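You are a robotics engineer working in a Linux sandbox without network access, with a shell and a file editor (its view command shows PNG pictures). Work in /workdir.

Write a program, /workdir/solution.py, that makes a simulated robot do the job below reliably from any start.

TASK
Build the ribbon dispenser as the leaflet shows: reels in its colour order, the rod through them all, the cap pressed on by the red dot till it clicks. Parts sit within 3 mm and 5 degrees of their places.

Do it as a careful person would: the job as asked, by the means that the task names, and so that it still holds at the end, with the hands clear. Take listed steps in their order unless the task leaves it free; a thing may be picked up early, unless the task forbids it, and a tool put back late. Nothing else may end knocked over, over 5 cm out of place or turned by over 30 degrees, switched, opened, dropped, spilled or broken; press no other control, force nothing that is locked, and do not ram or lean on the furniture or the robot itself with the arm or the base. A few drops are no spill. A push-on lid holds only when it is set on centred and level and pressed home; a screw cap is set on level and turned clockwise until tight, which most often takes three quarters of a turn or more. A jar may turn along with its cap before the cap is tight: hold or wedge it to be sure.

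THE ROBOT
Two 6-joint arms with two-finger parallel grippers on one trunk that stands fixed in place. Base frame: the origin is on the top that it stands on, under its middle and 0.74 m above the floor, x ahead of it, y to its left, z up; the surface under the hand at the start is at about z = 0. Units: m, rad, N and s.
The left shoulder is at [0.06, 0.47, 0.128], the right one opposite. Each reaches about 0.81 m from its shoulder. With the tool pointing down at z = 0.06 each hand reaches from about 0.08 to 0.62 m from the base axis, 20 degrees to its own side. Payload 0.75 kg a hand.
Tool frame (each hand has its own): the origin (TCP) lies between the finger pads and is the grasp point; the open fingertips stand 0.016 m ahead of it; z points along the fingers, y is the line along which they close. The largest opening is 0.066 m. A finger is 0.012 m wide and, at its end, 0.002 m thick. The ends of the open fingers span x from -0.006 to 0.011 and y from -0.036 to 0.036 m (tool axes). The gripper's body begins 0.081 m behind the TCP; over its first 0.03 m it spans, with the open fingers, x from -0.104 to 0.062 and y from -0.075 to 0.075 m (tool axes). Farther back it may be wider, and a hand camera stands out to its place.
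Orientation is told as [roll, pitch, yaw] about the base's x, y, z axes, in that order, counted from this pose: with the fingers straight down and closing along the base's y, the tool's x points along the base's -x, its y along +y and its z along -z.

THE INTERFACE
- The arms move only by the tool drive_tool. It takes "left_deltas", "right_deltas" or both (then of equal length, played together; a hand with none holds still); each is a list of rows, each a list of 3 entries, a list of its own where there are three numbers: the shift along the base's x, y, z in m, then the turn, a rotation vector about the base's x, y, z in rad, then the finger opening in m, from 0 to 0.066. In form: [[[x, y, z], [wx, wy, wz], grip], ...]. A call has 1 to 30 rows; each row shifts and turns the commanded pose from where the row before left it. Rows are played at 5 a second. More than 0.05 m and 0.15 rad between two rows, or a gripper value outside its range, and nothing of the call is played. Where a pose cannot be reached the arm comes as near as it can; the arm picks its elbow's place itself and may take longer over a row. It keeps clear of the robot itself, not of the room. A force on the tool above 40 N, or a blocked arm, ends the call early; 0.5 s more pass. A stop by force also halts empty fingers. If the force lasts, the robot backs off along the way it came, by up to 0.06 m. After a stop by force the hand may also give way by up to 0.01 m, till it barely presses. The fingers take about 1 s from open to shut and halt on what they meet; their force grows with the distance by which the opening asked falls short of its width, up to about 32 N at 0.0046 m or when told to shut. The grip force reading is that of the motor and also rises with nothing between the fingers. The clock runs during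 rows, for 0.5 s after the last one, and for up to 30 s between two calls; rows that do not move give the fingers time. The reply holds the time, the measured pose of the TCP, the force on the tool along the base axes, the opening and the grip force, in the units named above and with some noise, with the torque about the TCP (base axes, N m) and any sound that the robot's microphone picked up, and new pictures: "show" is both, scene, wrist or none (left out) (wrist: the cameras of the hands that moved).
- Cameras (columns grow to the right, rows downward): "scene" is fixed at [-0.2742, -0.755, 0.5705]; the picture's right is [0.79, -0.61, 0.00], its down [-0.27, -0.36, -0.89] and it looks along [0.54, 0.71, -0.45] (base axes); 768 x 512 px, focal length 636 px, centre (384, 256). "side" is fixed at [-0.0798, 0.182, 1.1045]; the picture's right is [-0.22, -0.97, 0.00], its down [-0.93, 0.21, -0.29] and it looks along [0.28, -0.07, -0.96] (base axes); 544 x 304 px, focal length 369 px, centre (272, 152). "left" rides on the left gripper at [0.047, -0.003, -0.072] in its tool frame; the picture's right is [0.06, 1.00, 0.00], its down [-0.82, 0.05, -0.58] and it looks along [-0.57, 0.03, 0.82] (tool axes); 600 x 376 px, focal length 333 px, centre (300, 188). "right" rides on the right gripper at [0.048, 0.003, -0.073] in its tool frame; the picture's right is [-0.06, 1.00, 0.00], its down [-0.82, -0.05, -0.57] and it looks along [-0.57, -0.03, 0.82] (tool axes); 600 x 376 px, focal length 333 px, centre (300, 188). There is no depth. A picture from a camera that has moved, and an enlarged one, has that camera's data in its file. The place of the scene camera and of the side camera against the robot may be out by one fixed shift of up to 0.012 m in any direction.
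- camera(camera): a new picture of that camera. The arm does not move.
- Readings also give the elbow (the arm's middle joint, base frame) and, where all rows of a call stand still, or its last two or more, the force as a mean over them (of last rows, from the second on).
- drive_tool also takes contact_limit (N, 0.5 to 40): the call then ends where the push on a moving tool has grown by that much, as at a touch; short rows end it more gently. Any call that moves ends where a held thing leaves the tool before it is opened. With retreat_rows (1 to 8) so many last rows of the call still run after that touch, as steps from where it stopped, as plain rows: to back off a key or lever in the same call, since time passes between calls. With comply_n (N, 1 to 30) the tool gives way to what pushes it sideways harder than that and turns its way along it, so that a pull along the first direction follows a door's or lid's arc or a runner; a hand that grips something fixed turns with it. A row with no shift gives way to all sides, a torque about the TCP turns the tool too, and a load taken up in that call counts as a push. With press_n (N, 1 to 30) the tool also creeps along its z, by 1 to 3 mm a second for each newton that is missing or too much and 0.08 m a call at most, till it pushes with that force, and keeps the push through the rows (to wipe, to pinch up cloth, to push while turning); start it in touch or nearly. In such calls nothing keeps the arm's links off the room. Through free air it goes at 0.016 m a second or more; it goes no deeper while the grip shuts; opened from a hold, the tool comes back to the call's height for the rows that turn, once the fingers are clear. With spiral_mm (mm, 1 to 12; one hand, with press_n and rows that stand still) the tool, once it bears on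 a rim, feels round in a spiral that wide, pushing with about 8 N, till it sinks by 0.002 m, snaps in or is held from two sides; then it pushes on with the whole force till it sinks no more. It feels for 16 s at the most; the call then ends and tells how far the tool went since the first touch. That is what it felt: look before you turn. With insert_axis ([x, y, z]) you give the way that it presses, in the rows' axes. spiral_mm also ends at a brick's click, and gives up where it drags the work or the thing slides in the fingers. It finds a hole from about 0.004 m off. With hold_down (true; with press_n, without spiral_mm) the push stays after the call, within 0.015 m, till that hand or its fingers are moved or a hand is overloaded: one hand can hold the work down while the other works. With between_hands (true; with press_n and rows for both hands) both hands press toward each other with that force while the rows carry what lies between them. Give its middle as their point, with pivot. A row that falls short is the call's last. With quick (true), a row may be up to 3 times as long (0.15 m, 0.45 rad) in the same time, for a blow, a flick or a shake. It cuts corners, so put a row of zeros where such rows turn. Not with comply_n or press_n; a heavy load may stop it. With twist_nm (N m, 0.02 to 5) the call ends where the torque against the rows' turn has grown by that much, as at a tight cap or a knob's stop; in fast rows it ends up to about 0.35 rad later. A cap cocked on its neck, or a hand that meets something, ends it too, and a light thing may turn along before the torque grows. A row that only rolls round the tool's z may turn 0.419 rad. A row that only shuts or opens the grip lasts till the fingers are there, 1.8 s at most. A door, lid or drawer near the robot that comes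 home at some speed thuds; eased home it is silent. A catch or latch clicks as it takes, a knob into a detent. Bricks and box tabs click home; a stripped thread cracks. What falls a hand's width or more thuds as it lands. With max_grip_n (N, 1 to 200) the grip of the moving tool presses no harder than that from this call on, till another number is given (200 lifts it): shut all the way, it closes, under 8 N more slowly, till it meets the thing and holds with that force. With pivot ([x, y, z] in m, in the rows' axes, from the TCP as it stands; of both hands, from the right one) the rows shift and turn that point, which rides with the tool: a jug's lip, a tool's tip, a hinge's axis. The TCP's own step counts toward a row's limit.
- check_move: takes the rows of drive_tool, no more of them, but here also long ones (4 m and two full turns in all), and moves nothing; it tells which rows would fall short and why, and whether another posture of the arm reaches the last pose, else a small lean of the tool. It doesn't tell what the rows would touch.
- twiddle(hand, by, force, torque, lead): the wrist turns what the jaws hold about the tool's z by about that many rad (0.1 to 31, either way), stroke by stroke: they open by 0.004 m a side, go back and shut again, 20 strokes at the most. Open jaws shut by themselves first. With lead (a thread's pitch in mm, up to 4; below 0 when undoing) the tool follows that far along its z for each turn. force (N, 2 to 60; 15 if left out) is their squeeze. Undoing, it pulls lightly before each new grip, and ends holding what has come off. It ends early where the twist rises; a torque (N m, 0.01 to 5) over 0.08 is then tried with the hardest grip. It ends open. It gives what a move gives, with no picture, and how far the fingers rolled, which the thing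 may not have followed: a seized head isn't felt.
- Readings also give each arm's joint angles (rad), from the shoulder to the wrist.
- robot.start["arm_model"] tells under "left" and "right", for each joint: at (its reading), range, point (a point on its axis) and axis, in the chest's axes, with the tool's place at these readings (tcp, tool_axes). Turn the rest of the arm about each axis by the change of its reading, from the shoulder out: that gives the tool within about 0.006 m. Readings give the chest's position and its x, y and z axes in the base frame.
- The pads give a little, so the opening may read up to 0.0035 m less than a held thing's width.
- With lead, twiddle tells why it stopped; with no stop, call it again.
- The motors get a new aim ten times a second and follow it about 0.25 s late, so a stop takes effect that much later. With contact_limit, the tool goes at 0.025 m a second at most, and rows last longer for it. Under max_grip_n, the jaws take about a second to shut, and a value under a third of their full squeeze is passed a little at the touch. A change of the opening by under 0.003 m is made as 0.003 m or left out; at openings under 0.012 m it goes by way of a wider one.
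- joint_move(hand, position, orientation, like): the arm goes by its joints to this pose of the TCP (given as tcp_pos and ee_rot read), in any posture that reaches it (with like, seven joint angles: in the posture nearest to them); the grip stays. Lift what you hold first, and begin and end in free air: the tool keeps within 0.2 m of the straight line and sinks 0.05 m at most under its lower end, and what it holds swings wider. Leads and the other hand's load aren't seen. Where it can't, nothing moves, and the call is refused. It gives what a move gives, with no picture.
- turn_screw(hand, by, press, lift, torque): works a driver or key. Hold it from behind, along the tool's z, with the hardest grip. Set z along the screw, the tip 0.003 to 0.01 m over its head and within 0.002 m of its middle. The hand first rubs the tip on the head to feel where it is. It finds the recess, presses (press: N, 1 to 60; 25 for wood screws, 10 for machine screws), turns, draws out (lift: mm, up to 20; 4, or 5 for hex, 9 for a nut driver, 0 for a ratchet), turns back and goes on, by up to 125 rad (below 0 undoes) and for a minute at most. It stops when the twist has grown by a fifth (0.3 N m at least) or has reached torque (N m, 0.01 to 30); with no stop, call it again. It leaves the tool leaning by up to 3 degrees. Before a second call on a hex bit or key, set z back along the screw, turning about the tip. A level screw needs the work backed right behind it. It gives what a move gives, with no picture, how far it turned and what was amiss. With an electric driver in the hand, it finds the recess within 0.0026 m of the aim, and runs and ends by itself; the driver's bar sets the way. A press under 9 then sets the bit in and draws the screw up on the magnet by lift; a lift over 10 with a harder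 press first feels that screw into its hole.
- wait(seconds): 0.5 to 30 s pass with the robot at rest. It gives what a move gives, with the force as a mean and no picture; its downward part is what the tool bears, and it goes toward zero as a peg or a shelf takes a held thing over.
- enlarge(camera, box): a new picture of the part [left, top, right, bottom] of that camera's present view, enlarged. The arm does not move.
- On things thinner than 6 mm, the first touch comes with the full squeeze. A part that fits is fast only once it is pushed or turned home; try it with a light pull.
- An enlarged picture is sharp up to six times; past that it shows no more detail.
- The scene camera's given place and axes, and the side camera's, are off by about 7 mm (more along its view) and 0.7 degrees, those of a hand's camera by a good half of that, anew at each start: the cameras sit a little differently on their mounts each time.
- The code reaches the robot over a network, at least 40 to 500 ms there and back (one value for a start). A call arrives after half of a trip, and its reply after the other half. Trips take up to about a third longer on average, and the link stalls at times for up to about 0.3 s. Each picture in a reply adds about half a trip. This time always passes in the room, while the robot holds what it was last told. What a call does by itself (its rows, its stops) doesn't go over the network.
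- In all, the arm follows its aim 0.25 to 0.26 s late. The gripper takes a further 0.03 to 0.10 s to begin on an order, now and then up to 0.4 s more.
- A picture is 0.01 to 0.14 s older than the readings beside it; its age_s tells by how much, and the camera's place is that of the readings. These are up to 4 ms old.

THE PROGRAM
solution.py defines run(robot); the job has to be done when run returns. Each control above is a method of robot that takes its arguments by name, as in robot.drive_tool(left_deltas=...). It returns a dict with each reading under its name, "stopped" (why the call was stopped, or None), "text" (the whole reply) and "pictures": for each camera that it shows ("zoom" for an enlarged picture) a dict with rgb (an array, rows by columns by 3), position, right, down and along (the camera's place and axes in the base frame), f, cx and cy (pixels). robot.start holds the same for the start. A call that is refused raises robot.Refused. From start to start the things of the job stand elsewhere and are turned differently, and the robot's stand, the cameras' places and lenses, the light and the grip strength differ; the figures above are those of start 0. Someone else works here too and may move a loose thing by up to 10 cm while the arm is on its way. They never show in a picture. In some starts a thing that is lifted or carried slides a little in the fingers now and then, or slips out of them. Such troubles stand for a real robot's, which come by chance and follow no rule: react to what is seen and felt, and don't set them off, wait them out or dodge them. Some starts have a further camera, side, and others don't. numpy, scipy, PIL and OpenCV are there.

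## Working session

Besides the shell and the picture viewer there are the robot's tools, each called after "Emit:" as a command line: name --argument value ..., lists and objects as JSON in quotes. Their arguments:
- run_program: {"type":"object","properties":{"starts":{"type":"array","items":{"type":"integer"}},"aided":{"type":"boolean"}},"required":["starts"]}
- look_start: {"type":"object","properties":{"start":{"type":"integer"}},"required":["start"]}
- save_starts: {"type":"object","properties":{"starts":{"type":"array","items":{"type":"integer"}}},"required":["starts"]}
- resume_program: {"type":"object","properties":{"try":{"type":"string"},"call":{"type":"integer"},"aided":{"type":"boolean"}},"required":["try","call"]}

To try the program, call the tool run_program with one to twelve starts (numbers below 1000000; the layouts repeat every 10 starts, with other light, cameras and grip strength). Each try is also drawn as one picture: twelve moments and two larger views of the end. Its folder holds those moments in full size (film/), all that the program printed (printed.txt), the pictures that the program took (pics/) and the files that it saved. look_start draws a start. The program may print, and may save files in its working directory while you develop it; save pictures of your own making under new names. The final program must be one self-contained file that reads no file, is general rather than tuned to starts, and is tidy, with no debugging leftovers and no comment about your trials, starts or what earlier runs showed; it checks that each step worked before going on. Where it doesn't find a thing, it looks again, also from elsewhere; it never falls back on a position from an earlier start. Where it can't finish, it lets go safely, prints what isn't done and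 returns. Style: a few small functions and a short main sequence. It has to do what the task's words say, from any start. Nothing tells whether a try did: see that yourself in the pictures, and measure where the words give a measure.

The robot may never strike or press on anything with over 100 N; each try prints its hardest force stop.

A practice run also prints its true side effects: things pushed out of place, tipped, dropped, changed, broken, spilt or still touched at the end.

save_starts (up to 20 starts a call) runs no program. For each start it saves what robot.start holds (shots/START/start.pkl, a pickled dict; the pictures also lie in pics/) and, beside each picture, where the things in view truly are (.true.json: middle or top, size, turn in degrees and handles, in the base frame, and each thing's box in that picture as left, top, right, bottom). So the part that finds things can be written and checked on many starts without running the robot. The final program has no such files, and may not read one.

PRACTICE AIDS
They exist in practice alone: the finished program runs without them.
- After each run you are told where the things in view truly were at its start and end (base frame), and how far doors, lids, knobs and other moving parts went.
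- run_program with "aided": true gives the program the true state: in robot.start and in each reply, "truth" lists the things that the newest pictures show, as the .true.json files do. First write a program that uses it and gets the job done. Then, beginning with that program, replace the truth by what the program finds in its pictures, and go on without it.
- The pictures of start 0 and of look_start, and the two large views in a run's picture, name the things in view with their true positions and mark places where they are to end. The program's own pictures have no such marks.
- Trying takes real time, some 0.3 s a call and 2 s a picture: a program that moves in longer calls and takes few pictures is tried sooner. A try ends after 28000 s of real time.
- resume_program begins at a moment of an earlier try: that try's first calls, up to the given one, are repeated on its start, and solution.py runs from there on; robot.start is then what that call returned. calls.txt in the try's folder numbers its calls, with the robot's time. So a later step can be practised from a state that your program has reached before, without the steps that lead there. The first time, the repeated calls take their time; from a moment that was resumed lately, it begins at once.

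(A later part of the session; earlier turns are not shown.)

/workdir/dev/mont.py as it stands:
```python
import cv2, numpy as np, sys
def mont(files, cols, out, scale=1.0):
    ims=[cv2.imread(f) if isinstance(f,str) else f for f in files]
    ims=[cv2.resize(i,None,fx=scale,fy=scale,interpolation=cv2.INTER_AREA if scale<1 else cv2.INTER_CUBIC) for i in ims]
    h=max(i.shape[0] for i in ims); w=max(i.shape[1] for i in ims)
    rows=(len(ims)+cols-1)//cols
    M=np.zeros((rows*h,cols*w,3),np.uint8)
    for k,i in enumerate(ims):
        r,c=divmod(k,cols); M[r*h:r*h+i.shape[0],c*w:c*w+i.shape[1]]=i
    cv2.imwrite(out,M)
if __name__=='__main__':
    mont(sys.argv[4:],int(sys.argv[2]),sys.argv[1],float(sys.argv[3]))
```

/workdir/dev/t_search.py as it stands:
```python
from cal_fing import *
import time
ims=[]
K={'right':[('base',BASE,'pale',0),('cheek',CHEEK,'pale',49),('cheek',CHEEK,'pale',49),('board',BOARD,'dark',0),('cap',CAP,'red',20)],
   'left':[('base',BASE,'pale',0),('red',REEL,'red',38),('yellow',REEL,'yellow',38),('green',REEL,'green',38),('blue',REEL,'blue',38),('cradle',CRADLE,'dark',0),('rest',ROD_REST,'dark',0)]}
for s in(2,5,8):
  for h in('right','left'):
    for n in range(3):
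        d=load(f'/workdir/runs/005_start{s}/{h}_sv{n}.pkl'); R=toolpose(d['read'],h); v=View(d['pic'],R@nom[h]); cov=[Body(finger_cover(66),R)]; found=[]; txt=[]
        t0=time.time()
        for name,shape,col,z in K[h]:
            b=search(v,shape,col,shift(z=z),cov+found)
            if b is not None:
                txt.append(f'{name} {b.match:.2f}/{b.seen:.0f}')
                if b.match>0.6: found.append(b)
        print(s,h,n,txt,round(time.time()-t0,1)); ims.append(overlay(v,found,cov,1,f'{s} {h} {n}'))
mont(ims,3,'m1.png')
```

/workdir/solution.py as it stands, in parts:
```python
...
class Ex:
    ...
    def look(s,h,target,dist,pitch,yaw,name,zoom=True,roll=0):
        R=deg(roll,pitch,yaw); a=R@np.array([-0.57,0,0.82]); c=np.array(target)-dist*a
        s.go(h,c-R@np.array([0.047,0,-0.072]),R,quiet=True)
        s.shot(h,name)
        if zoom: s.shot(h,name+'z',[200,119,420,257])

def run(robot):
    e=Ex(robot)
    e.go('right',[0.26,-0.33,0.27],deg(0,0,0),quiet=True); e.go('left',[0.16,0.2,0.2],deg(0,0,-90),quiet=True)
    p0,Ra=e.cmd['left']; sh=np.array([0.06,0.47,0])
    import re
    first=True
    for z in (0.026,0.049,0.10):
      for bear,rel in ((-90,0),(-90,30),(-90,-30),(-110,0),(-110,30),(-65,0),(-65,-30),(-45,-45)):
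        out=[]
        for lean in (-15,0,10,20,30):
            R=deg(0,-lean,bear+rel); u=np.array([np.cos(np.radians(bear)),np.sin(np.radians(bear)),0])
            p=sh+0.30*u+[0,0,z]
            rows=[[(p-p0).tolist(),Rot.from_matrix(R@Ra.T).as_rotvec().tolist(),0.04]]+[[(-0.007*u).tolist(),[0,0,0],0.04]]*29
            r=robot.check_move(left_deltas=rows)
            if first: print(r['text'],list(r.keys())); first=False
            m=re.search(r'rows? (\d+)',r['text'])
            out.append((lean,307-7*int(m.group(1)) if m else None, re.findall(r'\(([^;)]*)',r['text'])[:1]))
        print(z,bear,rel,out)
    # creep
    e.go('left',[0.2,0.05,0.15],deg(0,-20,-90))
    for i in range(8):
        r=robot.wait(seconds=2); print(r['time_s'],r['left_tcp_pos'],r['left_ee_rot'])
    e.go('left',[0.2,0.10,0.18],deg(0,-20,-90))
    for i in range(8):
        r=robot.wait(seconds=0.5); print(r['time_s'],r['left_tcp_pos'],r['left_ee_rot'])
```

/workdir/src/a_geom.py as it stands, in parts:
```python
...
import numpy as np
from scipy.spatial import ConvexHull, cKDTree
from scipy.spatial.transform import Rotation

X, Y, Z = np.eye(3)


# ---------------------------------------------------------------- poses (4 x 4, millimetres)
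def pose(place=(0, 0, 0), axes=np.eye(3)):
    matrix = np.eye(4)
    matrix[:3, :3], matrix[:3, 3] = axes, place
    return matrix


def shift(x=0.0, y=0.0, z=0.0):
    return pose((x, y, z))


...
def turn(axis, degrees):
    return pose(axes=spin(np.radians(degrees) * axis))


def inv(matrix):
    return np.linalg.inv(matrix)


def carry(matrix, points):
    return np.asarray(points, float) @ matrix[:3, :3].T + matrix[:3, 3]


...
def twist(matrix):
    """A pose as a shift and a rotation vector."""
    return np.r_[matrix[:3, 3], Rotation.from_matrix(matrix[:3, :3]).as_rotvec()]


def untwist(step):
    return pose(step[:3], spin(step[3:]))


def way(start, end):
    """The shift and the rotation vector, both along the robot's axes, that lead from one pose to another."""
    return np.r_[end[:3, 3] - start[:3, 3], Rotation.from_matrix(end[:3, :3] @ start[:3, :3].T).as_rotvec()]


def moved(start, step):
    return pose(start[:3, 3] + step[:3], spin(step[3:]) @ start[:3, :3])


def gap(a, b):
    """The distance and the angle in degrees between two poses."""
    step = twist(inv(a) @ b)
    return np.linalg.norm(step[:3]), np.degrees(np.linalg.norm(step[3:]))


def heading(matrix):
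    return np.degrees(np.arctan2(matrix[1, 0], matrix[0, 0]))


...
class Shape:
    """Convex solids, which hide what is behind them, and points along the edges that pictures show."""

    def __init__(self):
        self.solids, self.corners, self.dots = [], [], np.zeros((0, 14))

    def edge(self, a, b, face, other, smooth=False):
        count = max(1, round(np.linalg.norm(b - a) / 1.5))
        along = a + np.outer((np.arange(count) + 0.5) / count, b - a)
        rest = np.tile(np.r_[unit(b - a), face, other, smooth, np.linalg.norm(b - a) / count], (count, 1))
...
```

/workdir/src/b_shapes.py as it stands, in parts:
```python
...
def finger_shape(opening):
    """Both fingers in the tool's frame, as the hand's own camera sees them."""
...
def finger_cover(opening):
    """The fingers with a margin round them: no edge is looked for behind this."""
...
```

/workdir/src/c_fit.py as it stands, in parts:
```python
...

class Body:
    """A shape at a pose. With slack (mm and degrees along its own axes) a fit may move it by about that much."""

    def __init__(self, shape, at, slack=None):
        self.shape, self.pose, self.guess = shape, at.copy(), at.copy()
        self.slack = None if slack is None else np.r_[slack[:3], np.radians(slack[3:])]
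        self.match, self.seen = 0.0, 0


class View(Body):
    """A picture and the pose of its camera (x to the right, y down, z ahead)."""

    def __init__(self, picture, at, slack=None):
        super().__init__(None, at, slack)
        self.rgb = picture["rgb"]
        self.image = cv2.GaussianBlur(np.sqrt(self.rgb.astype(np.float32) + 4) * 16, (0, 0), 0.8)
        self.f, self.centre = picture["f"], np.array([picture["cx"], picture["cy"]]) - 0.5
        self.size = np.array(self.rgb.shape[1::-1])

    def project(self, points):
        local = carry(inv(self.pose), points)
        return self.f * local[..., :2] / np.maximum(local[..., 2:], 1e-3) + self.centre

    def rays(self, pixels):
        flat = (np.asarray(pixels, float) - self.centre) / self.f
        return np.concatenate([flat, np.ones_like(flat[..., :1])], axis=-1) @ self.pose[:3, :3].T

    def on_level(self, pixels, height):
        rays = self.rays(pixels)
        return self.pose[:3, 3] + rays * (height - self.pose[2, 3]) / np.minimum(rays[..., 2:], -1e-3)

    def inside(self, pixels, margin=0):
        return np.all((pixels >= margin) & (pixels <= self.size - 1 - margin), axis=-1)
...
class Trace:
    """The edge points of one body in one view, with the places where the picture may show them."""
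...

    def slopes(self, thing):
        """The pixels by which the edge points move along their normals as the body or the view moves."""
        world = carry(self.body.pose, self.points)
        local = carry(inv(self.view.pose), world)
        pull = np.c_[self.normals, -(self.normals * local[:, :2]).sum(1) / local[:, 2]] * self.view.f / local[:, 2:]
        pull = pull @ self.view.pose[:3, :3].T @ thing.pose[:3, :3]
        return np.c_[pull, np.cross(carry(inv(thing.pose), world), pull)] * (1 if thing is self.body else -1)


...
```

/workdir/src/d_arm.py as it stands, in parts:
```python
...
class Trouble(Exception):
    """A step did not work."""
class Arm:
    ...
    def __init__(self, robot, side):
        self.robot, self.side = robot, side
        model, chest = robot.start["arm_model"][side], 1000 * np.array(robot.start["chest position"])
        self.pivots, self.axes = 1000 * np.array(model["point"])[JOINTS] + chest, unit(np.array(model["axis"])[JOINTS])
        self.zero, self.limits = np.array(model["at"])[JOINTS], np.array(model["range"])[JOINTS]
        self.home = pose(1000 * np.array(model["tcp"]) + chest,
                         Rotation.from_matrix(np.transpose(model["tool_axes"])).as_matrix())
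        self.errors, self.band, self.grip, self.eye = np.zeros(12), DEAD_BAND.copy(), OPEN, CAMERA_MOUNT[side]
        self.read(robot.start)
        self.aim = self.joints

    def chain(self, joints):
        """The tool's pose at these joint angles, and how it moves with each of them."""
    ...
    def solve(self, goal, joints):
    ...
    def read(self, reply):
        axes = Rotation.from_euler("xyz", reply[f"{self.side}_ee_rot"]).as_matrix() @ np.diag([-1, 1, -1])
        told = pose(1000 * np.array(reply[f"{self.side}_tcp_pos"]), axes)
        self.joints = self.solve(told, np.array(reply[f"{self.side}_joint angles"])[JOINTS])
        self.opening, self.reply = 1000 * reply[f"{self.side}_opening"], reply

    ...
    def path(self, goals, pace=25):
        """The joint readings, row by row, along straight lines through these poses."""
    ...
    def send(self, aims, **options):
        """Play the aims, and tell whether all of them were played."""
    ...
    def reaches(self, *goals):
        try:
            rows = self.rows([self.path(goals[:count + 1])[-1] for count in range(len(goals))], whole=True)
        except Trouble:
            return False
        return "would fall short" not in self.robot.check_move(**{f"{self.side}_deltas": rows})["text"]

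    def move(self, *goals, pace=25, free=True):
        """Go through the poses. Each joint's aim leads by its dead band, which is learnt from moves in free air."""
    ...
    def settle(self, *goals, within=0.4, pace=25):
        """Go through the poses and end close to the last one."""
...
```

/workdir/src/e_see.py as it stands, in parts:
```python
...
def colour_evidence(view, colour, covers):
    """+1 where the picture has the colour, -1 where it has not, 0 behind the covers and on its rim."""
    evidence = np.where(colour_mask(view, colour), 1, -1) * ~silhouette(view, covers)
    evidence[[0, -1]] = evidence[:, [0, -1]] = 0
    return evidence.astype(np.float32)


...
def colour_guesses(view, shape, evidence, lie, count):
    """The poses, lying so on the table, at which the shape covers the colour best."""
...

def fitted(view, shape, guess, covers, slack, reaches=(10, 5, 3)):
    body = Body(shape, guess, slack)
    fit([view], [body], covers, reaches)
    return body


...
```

View /workdir/dev/m1.png

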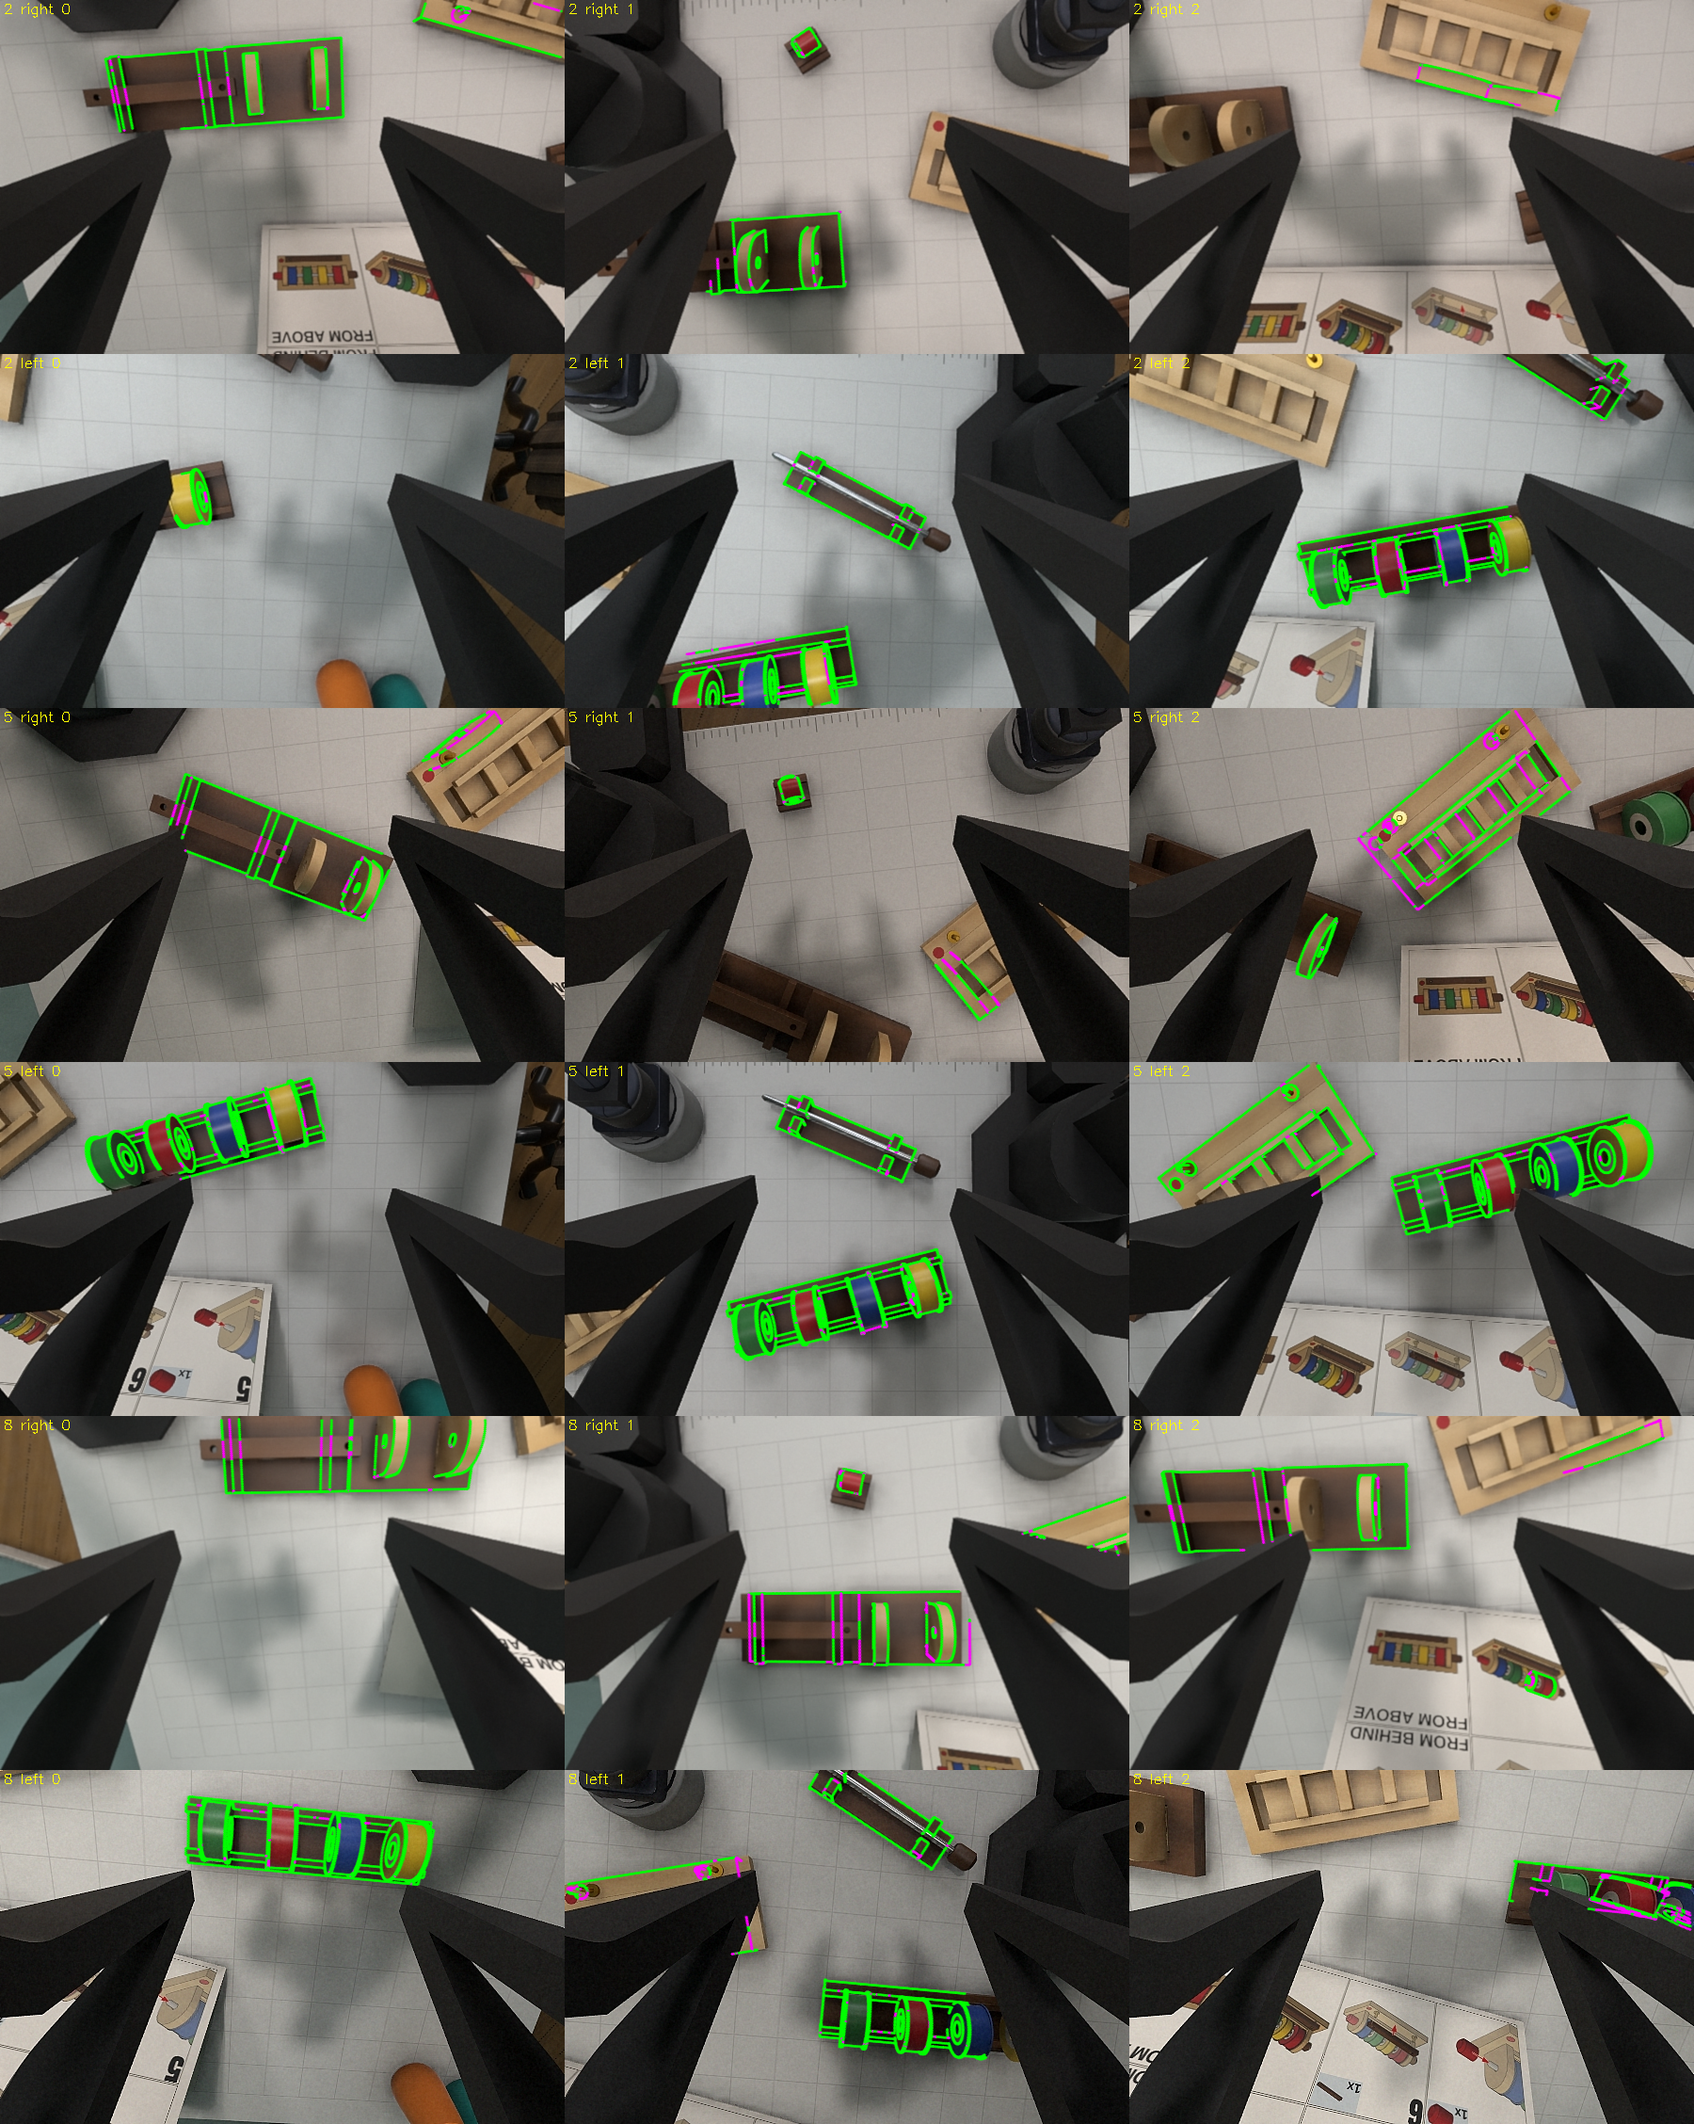

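```bash
cd /workdir && python3 - <<'EOF'
s=open('src/e_see.py').read()
a=s.index('def fitted(')
s=s[:a]+'''def fitted(view, shape, guess, covers, slack, reaches=(10, 5, 3), start=None):
    body = Body(shape, guess, slack)
    body.pose = body.pose if start is None else start
    fit([view], [body], covers, reaches)
    return body


def merit(body):
    return body.match * body.seen ** 0.25


def polished(view, body, covers, stride=7):
    """Fit again from poses round the one found, for as long as that makes the fit better."""
    slack = np.r_[body.slack[:3], np.degrees(body.slack[3:])]
    for _ in range(3):
        centre = body.pose
        starts = [pose(k * stride * axis) @ centre for axis in (*centre[:3, :2].T, view.pose[:3, 2]) for k in (-1, 1)]
        best = max((fitted(view, body.shape, body.guess, covers, slack, start=start) for start in starts), key=merit)
        if merit(best) < 1.02 * merit(body):
            break
        body = best
    return body


def search(view, shape, colour, lie, covers, tilt=2):
    """The best fit of the shape to a patch of its colour, or None."""
    evidence = colour_evidence(view, colour, covers)
    fits = [fitted(view, shape, guess, covers, (10, 10, 8, tilt, tilt, 8), (16, 10, 5, 3))
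            for guess in colour_guesses(view, shape, evidence, lie, 10)]
    return max((polished(view, body, covers) for body in sorted(fits, key=merit)[-2:]), key=merit, default=None)
'''
open('src/e_see.py','w').write(s)
EOF
cd dev; python3 t_search.py
```

```text
2 right 0 ['base 0.74/74', 'cheek 0.99/50', 'cheek 0.91/73', 'board 0.84/251'] 2.3
2 right 1 ['base 0.33/255', 'cheek 0.92/71', 'cheek 0.86/77', 'board 0.90/115', 'cap 0.90/32'] 2.6
2 right 2 ['base 0.98/423', 'cheek 0.36/91', 'cheek 0.36/91', 'board 0.49/139'] 2.7
2 left 0 ['yellow 0.93/94'] 0.7
2 left 1 ['red 0.94/88', 'yellow 0.89/130', 'blue 0.89/111', 'cradle 0.94/181', 'rest 0.95/147'] 2.5
2 left 2 ['base 0.81/404', 'red 0.79/131', 'yellow 0.93/87', 'green 0.96/133', 'blue 0.87/129', 'cradle 0.84/232', 'rest 0.85/98'] 5.5
5 right 0 ['base 0.97/308', 'cheek 0.94/66', 'cheek 0.86/71', 'board 0.85/248'] 3.0
5 right 1 ['base 1.00/131', 'cheek 0.95/58', 'cheek 0.95/29', 'board 0.85/180', 'cap 0.89/38'] 3.3
5 right 2 ['base 0.99/472', 'cheek 0.96/73'] 2.4
5 left 0 ['base 0.38/169', 'red 0.95/131', 'yellow 0.88/121', 'green 0.99/119', 'blue 0.94/140', 'cradle 0.92/170'] 3.0
5 left 1 ['red 0.94/127', 'yellow 0.89/130', 'green 0.96/136', 'blue 0.87/103', 'cradle 0.94/218', 'rest 0.93/146'] 3.2
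5 left 2 ['base 0.96/317', 'red 0.94/119', 'yellow 0.96/168', 'green 0.89/106', 'blue 0.97/129', 'cradle 0.92/193'] 4.6
8 right 0 ['base 0.43/74', 'cheek 0.87/79', 'cheek 0.83/72', 'board 0.81/212'] 1.6
8 right 1 ['base 0.94/65', 'cheek 0.99/45', 'cheek 0.84/77', 'board 0.83/250', 'cap 0.83/39'] 3.2
8 right 2 ['base 0.69/168', 'cheek 0.86/78', 'cheek 0.86/57', 'board 0.79/255', 'cap 0.88/39'] 3.1
8 left 0 ['red 0.90/118', 'yellow 1.00/153', 'green 0.96/145', 'blue 0.97/146', 'cradle 0.95/259'] 2.7
8 left 1 ['base 0.92/139', 'red 0.95/133', 'green 0.92/131', 'blue 0.99/90', 'cradle 0.95/163', 'rest 0.96/136'] 4.8
8 left 2 ['base 0.75/385', 'red 0.80/155', 'green 0.79/104', 'blue 0.73/86', 'rest 0.64/123'] 3.5
```

```bash
cd /workdir && python3 - <<'EOF'
s=open('src/c_fit.py').read()
a=s.index('class Body:'); b=s.index('    def project(')
s=s[:a]+'''class Body:
    """A shape at a pose. A fit may move it by about its slack (mm and degrees, own axes), and with its carrier."""

    def __init__(self, shape, at, slack=None, carrier=None):
        self.shape, self.pose, self.guess, self.slack, self.carrier = shape, at, at, slack, carrier
        self.match, self.seen, self.doubt = 0.0, 0.0, None


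class View:
    """A picture and the pose of its camera (x to the right, y down, z ahead)."""

    def __init__(self, picture, at):
        self.pose, self.rgb = at, picture["rgb"]
        self.image = cv2.GaussianBlur(np.sqrt(self.rgb.astype(np.float32) + 4) * 16, (0, 0), 0.8)
        self.f, self.centre = picture["f"], np.array([picture["cx"], picture["cy"]]) - 0.5
        self.size = np.array(self.rgb.shape[1::-1])

'''+s[b:]
a=s.index('    def slopes(self')
s=s[:a]+'''    def slopes(self, mover):
        """The pixels by which the edge points move along their normals as that body moves."""
        if mover not in (self.body, self.body.carrier):
            return np.zeros((len(self.points), 6))
        world = carry(self.body.pose, self.points)
        local = carry(inv(self.view.pose), world)
        pull = np.c_[self.normals, -(self.normals * local[:, :2]).sum(1) / local[:, 2]] * self.view.f / local[:, 2:]
        pull = pull @ self.view.pose[:3, :3].T @ mover.pose[:3, :3]
        return np.c_[pull, np.cross(carry(inv(mover.pose), world), pull)]


def fit(view, bodies, covers=(), reaches=(10, 5, 3)):
    """Move the bodies until their edges lie on those in the picture."""
    stiffness = np.concatenate([body.slack * RADIANS for body in bodies]) ** -2.0
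    for reach in reaches:
        traces = [Trace(view, body, [*bodies, *covers], reach) for body in bodies]
        traces = [trace for trace in traces if len(trace.points)]
        for spread in reach * np.array([0.6, 0.5, 0.4, 0.3, 0.25, 0.25]):
            normal = np.diag(stiffness)
            right = -stiffness * np.concatenate([twist(inv(body.guess) @ body.pose) for body in bodies])
            for trace in traces:
                misses, weights = trace.misses(spread)
                slopes = np.hstack([trace.slopes(body) for body in bodies])
                weighted = slopes.T * weights * trace.share / spread ** 2
                normal, right = normal + weighted @ slopes, right + weighted @ misses
            for body, step in zip(bodies, np.linalg.solve(normal, right).reshape(-1, 6)):
                motion = body.pose @ untwist(step) @ inv(body.pose)
                body.pose = motion @ body.pose
                for load in (other for other in bodies if other.carrier is body):
                    load.pose, load.guess = motion @ load.pose, motion @ load.guess
    for body, doubt in zip(bodies, np.sqrt(np.diag(np.linalg.inv(normal))).reshape(-1, 6)):
        body.doubt, body.match, body.seen = doubt, 0.0, 0.0
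    for trace in traces:
        trace.body.seen = trace.share.sum()
        trace.body.match = trace.share @ np.minimum(3 * trace.misses(1.0)[1], 1) / max(trace.body.seen, 1)
'''
s=s.replace('''    def rays(self, pixels):
        flat = (np.asarray(pixels, float) - self.centre) / self.f
        return np.concatenate([flat, np.ones_like(flat[..., :1])], axis=-1) @ self.pose[:3, :3].T

    def on_level(self, pixels, height):
        rays = self.rays(pixels)
        return self.pose[:3, 3] + rays * (height - self.pose[2, 3]) / np.minimum(rays[..., 2:], -1e-3)

''','')
open('src/c_fit.py','w').write(s)
s=open('src/a_geom.py').read()
s=s.replace("X, Y, Z = np.eye(3)\n","X, Y, Z = np.eye(3)\nRADIANS = np.r_[1, 1, 1, np.radians([1, 1, 1])]\n").replace("from scipy.spatial import ConvexHull, cKDTree","from scipy.spatial import ConvexHull")
open('src/a_geom.py','w').write(s)
s=open('src/e_see.py').read()
s=s.replace("fit([view], [body], covers, reaches)","fit(view, [body], covers, reaches)").replace("    slack = np.r_[body.slack[:3], np.degrees(body.slack[3:])]\n","").replace("covers, slack, start=start) for start in starts), key=merit)","covers, body.slack, start=at) for at in starts), key=merit)")
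open('src/e_see.py','w').write(s)
EOF
cat > src/f_bench.py <<'EOF'


# ---------------------------------------------------------------- what is where

REEL_ORDER = ("red", "yellow", "green", "blue")
AXIS = shift(0, 10, 49)
ARM_DOUBT = np.r_[[0.03] * 6, 1, 1, 1, 0.01, 0.01, 0.01]
GRIP_SLACK = (2, 0.7, 2, 1.5, 3, 1.5)


def tool_pose(place, yaw=0.0, lean=0.0):
    """Fingers down, leaning away from the camera; at yaw 0 the camera looks along x."""
    return pose(place) @ turn(Z, yaw + 180) @ turn(X, 180) @ turn(Y, -lean)


class Part:
    """A part of the kit. It lies loose at a pose, is in a hand, or is on the base at a pose in the base's frame."""

    def __init__(self, name, shape, colour, height, seat, play):
        self.name, self.shape, self.colour, self.height, self.seat, self.play = name, shape, colour, height, seat, play
        self.pose = self.on_base = self.in_hand = self.hand = None


class Bench:
    def __init__(self, robot):
        self.left, self.right = Arm(robot, "left"), Arm(robot, "right")
        self.cheeks = [Part("cheek", CHEEK, "pale", 49, AXIS @ shift(x), (0.5, 0.3, 0.5, 0.5, 1, 0.5)) for x in (-80, 80)]
        self.reels = [Part(f"{colour} reel", REEL, colour, 38, AXIS @ shift(x, 0, -1.1), (2, 0.5, 0.5, 1, 1.5, 1.5))
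                      for colour, x in zip(REEL_ORDER, (-60, -20, 20, 60))]
        self.rod = Part("rod", ROD, "dark", 24, AXIS @ shift(-86), (3, 1.5, 2, 1, 1.5, 1))
        self.cap = Part("cap", CAP, "red", 20, AXIS @ shift(87), (3, 1, 1, 1, 2, 2))
        self.bar = Part("guide bar", BAR, "dark", 24, shift(0, -39, 27), (0.7, 0.7, 3, 2, 2, 0.5))
        self.parts = [*self.cheeks, *self.reels, self.rod, self.cap, self.bar]
        self.base = self.level = None
        self.doubt = np.diag(np.r_[ARM_DOUBT, ARM_DOUBT, 100, 100, 1] ** 2)

    def where(self, part):
        if part.hand:
            return part.hand.at @ part.in_hand
        return part.pose if part.on_base is None else self.base @ part.on_base

    def covers(self, arm, but=()):
        """Everything known that may hide something from this arm's camera."""
        bodies = [Body(part.shape, self.where(part)) for part in self.parts
                  if part not in but and self.where(part) is not None]
        bodies += [Body(BASE, self.base)] if self.base is not None and BASE not in but else []
        return [Body(finger_cover(arm.opening), arm.at), *bodies]

    def learn(self, arm, seen):
        """The base lies flat and stays put: what a sight of it says against that is an error of the arm."""
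        if self.level is None:
            self.level = shift(*seen.pose[:2, 3]) @ turn(Z, heading(seen.pose))
        tool, slopes = arm.at, np.zeros((6, 27))
        own = np.hstack([arm.chain(arm.joints + arm.errors[:6])[1], np.kron(np.eye(2), tool[:3, :3])])
        own[:3] += np.cross(own[3:].T, seen.pose[:3, 3] - tool[:3, 3]).T
        slopes[:, np.arange(12) + 12 * (arm is self.right)], slopes[[0, 1, 5], [24, 25, 26]] = -own, 1
        to_base = np.kron(np.eye(2), self.level[:3, :3].T)
        slopes, miss = to_base @ slopes, to_base @ way(self.level, seen.pose)
        noise = np.diag((2 * seen.doubt) ** 2 + (RADIANS * [0.4, 0.4, 0.4, 0.15, 0.15, 0.15]) ** 2)
        pushed = miss @ np.linalg.solve(slopes @ self.doubt @ slopes.T + noise, miss) > 25
        self.doubt[24:, 24:] += np.diag([100, 100, 1] if pushed else [0.3, 0.3, 0.002]) ** 2
        gain = self.doubt @ slopes.T @ np.linalg.inv(slopes @ self.doubt @ slopes.T + noise)
        step, self.doubt = gain @ miss, self.doubt - gain @ slopes @ self.doubt
        self.left.errors, self.right.errors = self.left.errors + step[:12], self.right.errors + step[12:24]
        self.level = moved(self.level, np.r_[step[24:26], 0, 0, 0, step[26]])
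        self.base = arm.at @ inv(tool) @ seen.pose

    def watch(self, arm, slack=2.0):
        """Take a picture, and fit the base, the parts on it and the part in this hand to it."""
        view = arm.look()
        base = Body(BASE, self.base, slack * np.array([1, 1, 1, 0.3, 0.3, 0.5]))
        bodies = {part: Body(part.shape, self.where(part), GRIP_SLACK) if part.hand else
                  Body(part.shape, self.where(part), part.play, base)
                  for part in self.parts if part.hand is arm or (part.on_base is not None and not part.hand)}
        covers = self.covers(arm, but=[BASE, *bodies])
        fit(view, [base, *bodies.values()], covers)
        note("watch", view, [base, *bodies.values()], covers)
        for part, body in bodies.items():
            if body.match > 0.6 and body.seen > 20:
                if part.hand:
                    part.in_hand = inv(arm.at) @ body.pose
                else:
                    part.on_base = inv(base.pose) @ body.pose
        if base.match > 0.6:
            self.learn(arm, base)
        return base, bodies
EOF
cat > src/g_job.py <<'EOF'


# ---------------------------------------------------------------- looking for things

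def lookout(arm, x, y):
    """The pose from which the camera looks straight down at this place; y counts toward the arm's own side."""
    return tool_pose((x, y if arm.side == "left" else -y, 320), lean=-35)


def park(arm):
    travel(arm, tool_pose((250, 430 if arm.side == "left" else -430, 250)))


def travel(arm, goal, height=135):
    """Go up, across and down to the goal."""
    start = arm.at
    over = [pose(Z * max(0, height - end[2, 3])) @ end for end in (start, goal)]
    arm.move(*over)
    arm.settle(goal, within=1.5)


def mount_camera(arm, view):
    """Find where the camera sits on the hand, from the open fingers in its picture."""
    shape, slack = finger_shape(arm.opening), (4, 4, 5, 0.4, 0.4, 0.4)
    fingers = max((fitted(view, shape, arm.at, (), slack, start=view.pose @ shift(*place) @ inv(view.pose) @ arm.at)
                   for place in itertools.product((-6, -2, 2, 6), (-6, -2, 2, 6), (-5, 5))), key=merit)
    note("mount", view, [fingers], ())
    if fingers.match > 0.85:
        arm.eye = inv(fingers.pose) @ view.pose
        view.pose = arm.at @ arm.eye
    return fingers.match > 0.85


def find_base(bench, arm):
    mounted = False
    for x, y in [(190, 30), (250, 80), (190, -60), (130, 80), (300, 0)]:
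        travel(arm, lookout(arm, x, y))
        view = arm.look()
        mounted = mounted or mount_camera(arm, view)
        covers = bench.covers(arm, but=[BASE])
        base = search(view, BASE, "pale", pose(), covers, tilt=4)
        note("base", view, [base] if base else [], covers)
        if mounted and base and base.match > 0.85 and base.seen > 200:
            bench.learn(arm, base)
            for x, lean in ((170, 5), (110, 25)):
                travel(arm, bench.base @ hold_pose(arm, (x if arm is bench.right else -x, 10, 150), lean))
                bench.watch(arm, slack=5)
            return
    raise Trouble("the base is not found")


def hold_pose(arm, place, lean):
    """The tool on a part: the fingers close across the rod's line, and the camera is on the arm's own side."""
    return tool_pose(place, 180 if arm.side == "right" else 0, lean)


def upright(found):
    """A part that is the same both ways round, turned so that its x points to the robot's right."""
    return found @ turn(Z, 180) if found[1, 0] > 0 else found


def recognise(bench, arm, view, part):
    covers = bench.covers(arm, but=[part])
    if part in (bench.rod, bench.bar):
        shape, place = (ROD_REST, shift(-85.5, 0, 24)) if part is bench.rod else (BOARD, shift(65, 0, 24))
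        rest = search(view, shape, "dark", pose(), covers)
        note("rest", view, [rest] if rest else [], covers)
        if not rest or rest.match < 0.7:
            return None
        body = max((fitted(view, part.shape, rest.pose @ turn(Z, yaw) @ place, covers, (3, 2, 1, 1, 1, 2))
                    for yaw in ((0, 180) if part is bench.rod else (0,))), key=merit)
    else:
        body = search(view, part.shape, part.colour, shift(z=part.height), covers)
    note(part.name, view, [body] if body else [], covers)
    if body and body.match > 0.7 and body.seen > 25:
        return body.pose if part is bench.rod else upright(body.pose)
    return None


def find(bench, arm, parts, first):
    for x, y in [first, (230, 280), (110, 240), (250, 160), (180, 380), (200, 0)]:
        travel(arm, lookout(arm, x, y))
        view = arm.look()
        for part in parts:
            part.pose = recognise(bench, arm, view, part) if part.pose is None else part.pose
        if all(part.pose is not None for part in parts):
            return
    raise Trouble(f"the {next(part.name for part in parts if part.pose is None)} is not found")


# ---------------------------------------------------------------- handling

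def choose_hold(bench, arm, part, place, leans):
    for lean in leans:
        hold = hold_pose(arm, place, lean)
        pick, put = part.pose @ hold, bench.base @ part.seat @ hold
        if arm.reaches(pick @ shift(z=-60), shift(z=-8) @ pick @ shift(x=8), shift(z=60) @ put, put @ shift(x=-15)):
            say("lean", lean)
            return hold
    raise Trouble(f"the {part.name} is out of reach")


def pick(bench, arm, part, place, leans, width):
    arm.grip = OPEN
    hold = choose_hold(bench, arm, part, place, leans)
    for _ in range(4):
        before = part.pose
        travel(arm, part.pose @ hold @ shift(z=-60))
        view, covers = arm.look(), bench.covers(arm, but=[part])
        body = polished(view, fitted(view, part.shape, part.pose, covers, (5, 5, 3, 1, 1, 4), (16, 10, 5, 3)), covers)
        note("pick " + part.name, view, [body], covers)
        if body.match < 0.6:
            raise Trouble(f"the {part.name} is not where it was")
        part.pose = body.pose
        if np.all(np.less(gap(before, part.pose), (8, 5))):
            break
    arm.grip = min(OPEN, width + 20)
    arm.settle(part.pose @ hold @ shift(z=-40), within=1)
    arm.settle(part.pose @ hold, pace=12, within=0.7)
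    arm.fingers(0)
    say("grip", arm.opening, arm.reply[arm.side + "_gripper_force"], tw(inv(part.pose @ hold) @ arm.at))
    if not width - 7 < arm.opening < width + 3:
        raise Trouble(f"the {part.name} is not in the fingers")
    part.hand, part.in_hand = arm, inv(hold)
    arm.move(shift(z=25) @ arm.at, pace=8, free=False)


def aim_for(bench, part, offset):
    return bench.base @ pose(offset) @ part.seat @ inv(part.in_hand)


def off_seat(bench, part):
    return twist(inv(bench.base @ part.seat) @ bench.where(part)) / RADIANS


def line_up(bench, part, offset, within):
    """Bring the held part to this offset from its seat, and correct by what the camera sees."""
    for _ in range(4):
        part.hand.settle(aim_for(bench, part, offset), within=within / 2, pace=12)
        bench.watch(part.hand)
        miss = off_seat(bench, part) - np.r_[offset, 0, 0, 0]
        say("line up", part.name, offset, miss, "in hand", tw(part.in_hand))
        if np.abs(miss).max() < within:
            return


def let_go(bench, part, opening=OPEN, back=60):
    arm = part.hand
    part.on_base, part.hand = inv(bench.base) @ bench.where(part), None
    arm.fingers(opening)
    arm.move(arm.at @ shift(z=-back), pace=15, free=False)
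    arm.grip = OPEN
    arm.move(arm.at @ shift(z=-10))
    bench.watch(arm)
    say("placed", part.name, off_seat(bench, part))


# ---------------------------------------------------------------- the steps of the leaflet

def fit_cheek(bench, cheek):
    arm, outward = bench.right, np.sign(cheek.seat[0, 3])
    pick(bench, arm, cheek, (0, 0, -3), (20, 25, 30, 15, 35, 10, 0), 56)
    travel(arm, aim_for(bench, cheek, (2 * outward, 0, 30)))
    bench.watch(arm)
    line_up(bench, cheek, (outward, 0, 22), 1.5)
    line_up(bench, cheek, (0, 0, 12), 0.35)
    for attempt in range(5):
        arm.move(aim_for(bench, cheek, (0, 0, 6)), pace=3, free=False)
        say("down", off_seat(bench, cheek), arm.reply["right_force"])
        bench.watch(arm)
        say("seen", off_seat(bench, cheek))
        if off_seat(bench, cheek)[2] < 8:
            break
        line_up(bench, cheek, (0, 0, 12), 0.25)
    else:
        arm.send([arm.aim] * 3, press_n=6, spiral_mm=3, insert_axis=[0, 0, -1])
        say(arm.reply["text"])
        arm.aim = arm.joints
    for _ in range(3):
        arm.move(aim_for(bench, cheek, (0, 0, -1)), pace=3, free=False)
        say("home", off_seat(bench, cheek), arm.reply["right_force"])
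    let_go(bench, cheek)


def set_reel(bench, reel):
    arm, inward = bench.left, -6 * np.sign(reel.seat[0, 3]) * (abs(reel.seat[0, 3]) > 40)
    pick(bench, arm, reel, (0, 0, 3), (20, 25, 15, 30, 10, 35, 0), 55)
    travel(arm, aim_for(bench, reel, (inward, 0, 70)))
    bench.watch(arm)
    line_up(bench, reel, (inward, 0, 14), 2.5)
    arm.settle(aim_for(bench, reel, (0, 0, 10)))
    arm.settle(aim_for(bench, reel, (0, 0, 1.5)), pace=5)
    arm.move(aim_for(bench, reel, (0, 0, -0.5)), free=False)
    say("down", off_seat(bench, reel))
    let_go(bench, reel)


def slide(bench, part, start, end, stride=15):
    for x in np.linspace(start, end, int(abs(end - start) / stride) + 2)[1:]:
        for _ in range(2):
            part.hand.move(aim_for(bench, part, (x, 0, 0)), pace=6, free=False)
        say("slide", x, off_seat(bench, part), part.hand.reply[part.hand.side + "_force"])


def thread_rod(bench):
    arm, rod = bench.left, bench.rod
    find(bench, arm, [rod], (110, 240))
    pick(bench, arm, rod, (55, 0, 4), (15, 20, 10, 5, 0), 8)
    travel(arm, aim_for(bench, rod, (-205, 0, 0)), height=100)
    bench.watch(arm)
    line_up(bench, rod, (-193, 0, 0), 1)
    slide(bench, rod, -193, -160)
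    bench.watch(arm)
    slide(bench, rod, -160, -78)
    let_go(bench, rod, 30)
    hold = hold_pose(arm, (-15, 0, 0), 20)
    travel(arm, bench.where(rod) @ hold @ shift(z=-50), height=100)
    bench.watch(arm)
    say("rod", off_seat(bench, rod))
    arm.grip = 40
    arm.settle(bench.where(rod) @ hold, pace=12)
    arm.fingers(0)
    rod.hand, rod.in_hand = arm, inv(arm.at) @ bench.where(rod)
    bench.watch(arm)
    say("rod", off_seat(bench, rod))
    slide(bench, rod, -78, -35)
    bench.watch(arm)
    slide(bench, rod, -35, -0.5, 8)
    bench.watch(arm)


def press_cap(bench):
    arm, cap = bench.right, bench.cap
    find(bench, arm, [cap], (110, 240))
    pick(bench, arm, cap, (15, 0, 8), (20, 15, 10, 5, 0, -5), 22)
    travel(arm, aim_for(bench, cap, (30, 0, 0)), height=110)
    bench.watch(arm)
    line_up(bench, cap, (19, 0, 0), 0.8)
    slide(bench, cap, 19, 8, 6)
    for step in range(16):
        for part, x in ((cap, -1), (bench.rod, 1)):
            off = off_seat(bench, part)[0]
            part.hand.move(aim_for(bench, part, (off + x * min(2 + 1.5 * step, 25), 0, 0)), pace=6, free=False)
            say("press", part.name, off_seat(bench, part), part.hand.reply[part.hand.side + "_force"],
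                {k: v for k, v in part.hand.reply.items() if "sound" in k or "heard" in k})
            if "click" in part.hand.reply["text"]:
                say(part.hand.reply["text"])
                break
        else:
            continue
        break
    for part in (cap, bench.rod):
        part.hand.move(part.hand.at, free=False)
    bench.watch(arm)
    let_go(bench, cap, 40)
    let_go(bench, bench.rod, 40)


def lay_bar(bench):
    arm, bar = bench.right, bench.bar
    find(bench, arm, [bar], (230, 300))
    pick(bench, arm, bar, (0, 0, 14), (5, 0, 10, -5), 18)
    travel(arm, aim_for(bench, bar, (0, -4, 45)))
    bench.watch(arm)
    line_up(bench, bar, (0, 0, 17), 0.6)
    for _ in range(2):
        arm.move(aim_for(bench, bar, (0, 0, 6)), pace=3, free=False)
        say("down", off_seat(bench, bar))
    bench.watch(arm)
    let_go(bench, bar, 21)


def run(robot):
    bench = Bench(robot)
    try:
        park(bench.right)
        find_base(bench, bench.left)
        park(bench.left)
        find_base(bench, bench.right)
        find(bench, bench.right, bench.cheeks, (230, 250))
        first, second = sorted((cheek.pose for cheek in bench.cheeks), key=lambda at: at[1, 3])
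        bench.cheeks[0].pose, bench.cheeks[1].pose = first, second
        for cheek in bench.cheeks:
            fit_cheek(bench, cheek)
        park(bench.right)
        find(bench, bench.left, bench.reels, (230, 250))
        for reel in bench.reels[::-1]:
            set_reel(bench, reel)
        thread_rod(bench)
        press_cap(bench)
        park(bench.left)
        lay_bar(bench)
        park(bench.right)
    except Trouble as trouble:
        print("Not done:", trouble)
EOF
cat > dev/z_debug.py <<'EOF'


import pickle as _pickle, time as _time
np.set_printoptions(precision=2, suppress=True, linewidth=200)
_S = dict(n=0, calls=0, t=0, moves=[])
def tw(T): return twist(T) / RADIANS
def say(*a): print(f"[c{_S['calls']} t{_S['t']:.0f}]", *[round(float(x), 2) if isinstance(x, float) else x for x in a], flush=True)
def _name(shape):
    return next((k for k, v in globals().items() if v is shape and k.isupper()), None)
def _pack(b, bodies):
    d = dict(b.__dict__); d['shape'] = _name(b.shape) or b.shape; d['carrier'] = bodies.index(b.carrier) if b.carrier in bodies else None
    if not isinstance(d['shape'], str): d['shape'] = dict(b.shape.__dict__)
    return d
def note(label, view, bodies, covers):
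    _S['n'] += 1; bodies = list(bodies)
    say(f"#{_S['n']}", label, [f"{_name(b.shape)} {b.match:.2f}/{b.seen:.0f}" + (f" {tw(inv(b.guess) @ b.pose).round(1)}" if i == 0 or b.carrier is None else "") for i, b in enumerate(bodies)])
    _pickle.dump(dict(label=label, jpg=cv2.imencode('.png', view.rgb)[1], f=view.f, centre=view.centre, pose=view.pose, bodies=[_pack(b, bodies) for b in bodies], covers=[_pack(b, []) for b in covers], truth=_S.get('truth')), open(f"n{_S['n']:03d}.pkl", 'wb'))
class _Spy:
    def __init__(self, robot): self._r = robot; self.start = robot.start; self.Refused = robot.Refused
    def __getattr__(self, name):
        f = getattr(self._r, name)
        def call(**kw):
            r = f(**kw); _S['calls'] += 1; _S['t'] = r.get('time_s', _S['t'])
            if r.get('truth'): _S['truth'] = r['truth']
            extra = {k: v for k, v in r.items() if not k.startswith(('left_', 'right_', 'chest', 'left joints', 'right joints')) and k not in ('text', 'pictures', 'truth', 'time_s') and v}
            if extra and name != 'check_move': say('  <<', name, extra)
            return r
        return call
_move = Arm.move
def _logged(self, *goals, **kw):
    q0, band = self.joints, self.band
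    _move(self, *goals, **kw)
    _S['moves'].append(dict(side=self.side, call=_S['calls'], q0=q0, q=self.joints, goal=goals[-1], at=self.at, band=band, kw=kw, aim=self.aim, err=self.errors, force=self.reply[self.side + '_force']))
Arm.move = _logged
_run = run
def run(robot):
    try: _run(_Spy(robot))
    finally: _pickle.dump(_S['moves'], open('moves.pkl', 'wb'))
EOF
cat > dev/build.sh <<'EOF'
#!/bin/bash
cd /workdir; cat src/[a-y]_*.py > solution.py
if [ "$1" != final ]; then cat dev/z_debug.py >> solution.py; fi
python3 -c "import ast;ast.parse(open('solution.py').read())" && wc -l solution.py
EOF
chmod +x dev/build.sh; dev/build.sh
cat > dev/common.py <<'EOF'
import sys,pickle,glob,os
sys.path.insert(0,'/workdir/dev')
from mont import mont
for _f in sorted(glob.glob('/workdir/src/[a-y]_*.py')): exec(compile(open(_f).read(),_f,'exec'),globals())
np.set_printoptions(precision=2,suppress=True,linewidth=190)
def load(f): return pickle.load(open(f,'rb'))
def note(*a): pass
say=print
def campose(p):
    R=np.c_[p['right'],p['down'],p['along']]; u,_,v=np.linalg.svd(R); return pose(np.array(p['position'])*1e3,u@v)
def tw(T): return twist(T)/RADIANS
def overlay(view,bodies,covers=(),scale=1,label=''):
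    im=cv2.resize(np.ascontiguousarray(view.rgb[...,::-1]),None,fx=scale,fy=scale,interpolation=cv2.INTER_CUBIC)
    for b in bodies:
        t=Trace(view,b,[*bodies,*covers],3)
        if not len(t.points): continue
        m,w=t.misses(1.0)
        for p,ww in zip(t.pixels,w):
            q=((p+0.5)*scale-0.5)*16
            cv2.circle(im,(int(q[0]),int(q[1])),8,(0,255,0) if ww>0.15 else (255,0,255),-1,cv2.LINE_AA,4)
    cv2.putText(im,label,(3,14),0,0.5,(0,255,255),1)
    return im
def unpack(d):
    b=Body(None,None); b.__dict__.update(d)
    if isinstance(d['shape'],str): b.name=d['shape']; b.shape=globals()[d['shape']]
    else: b.name='?'; b.shape=Shape(); b.shape.__dict__.update(d['shape'])
    return b
def rundir(r): return r if os.path.isdir(r) else sorted(glob.glob(f'/workdir/runs/{r}*'))[-1]
def getnote(run,n):
    d=load(f'{rundir(run)}/n{int(n):03d}.pkl')
    v=View(dict(rgb=cv2.imdecode(d['jpg'],1),f=d['f'],cx=d['centre'][0]+.5,cy=d['centre'][1]+.5),d['pose'])
    B=[unpack(b) for b in d['bodies']]
    for b in B: b.carrier=None if b.carrier is None else B[b.carrier]
    return v,B,[unpack(b) for b in d['covers']],d
EOF
cat > dev/show.py <<'EOF'
"""show.py run cols scale n n n-n ...   (suffix r: raw picture)"""
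from common import *
run,cols,scale=sys.argv[1],int(sys.argv[2]),float(sys.argv[3]); ims=[]
for a in sys.argv[4:]:
    r=run
    if ':' in a: r,a=a.split(':')
    raw=a.endswith('r'); a=a.rstrip('r'); lo,hi=(a.split('-')*2)[:2]
    for n in range(int(lo),int(hi)+1):
        if not os.path.exists(f'{rundir(r)}/n{n:03d}.pkl'): continue
        v,B,C,d=getnote(r,n); ims.append(overlay(v,[] if raw else B,C,max(scale,1),f"{r if r!=run else ''} {n} {d['label']} "+' '.join(f'{b.match:.2f}' for b in B)))
mont(ims,cols,'/workdir/dev/m1.png',min(scale,1))
EOF
```

```text
983 solution.py
```

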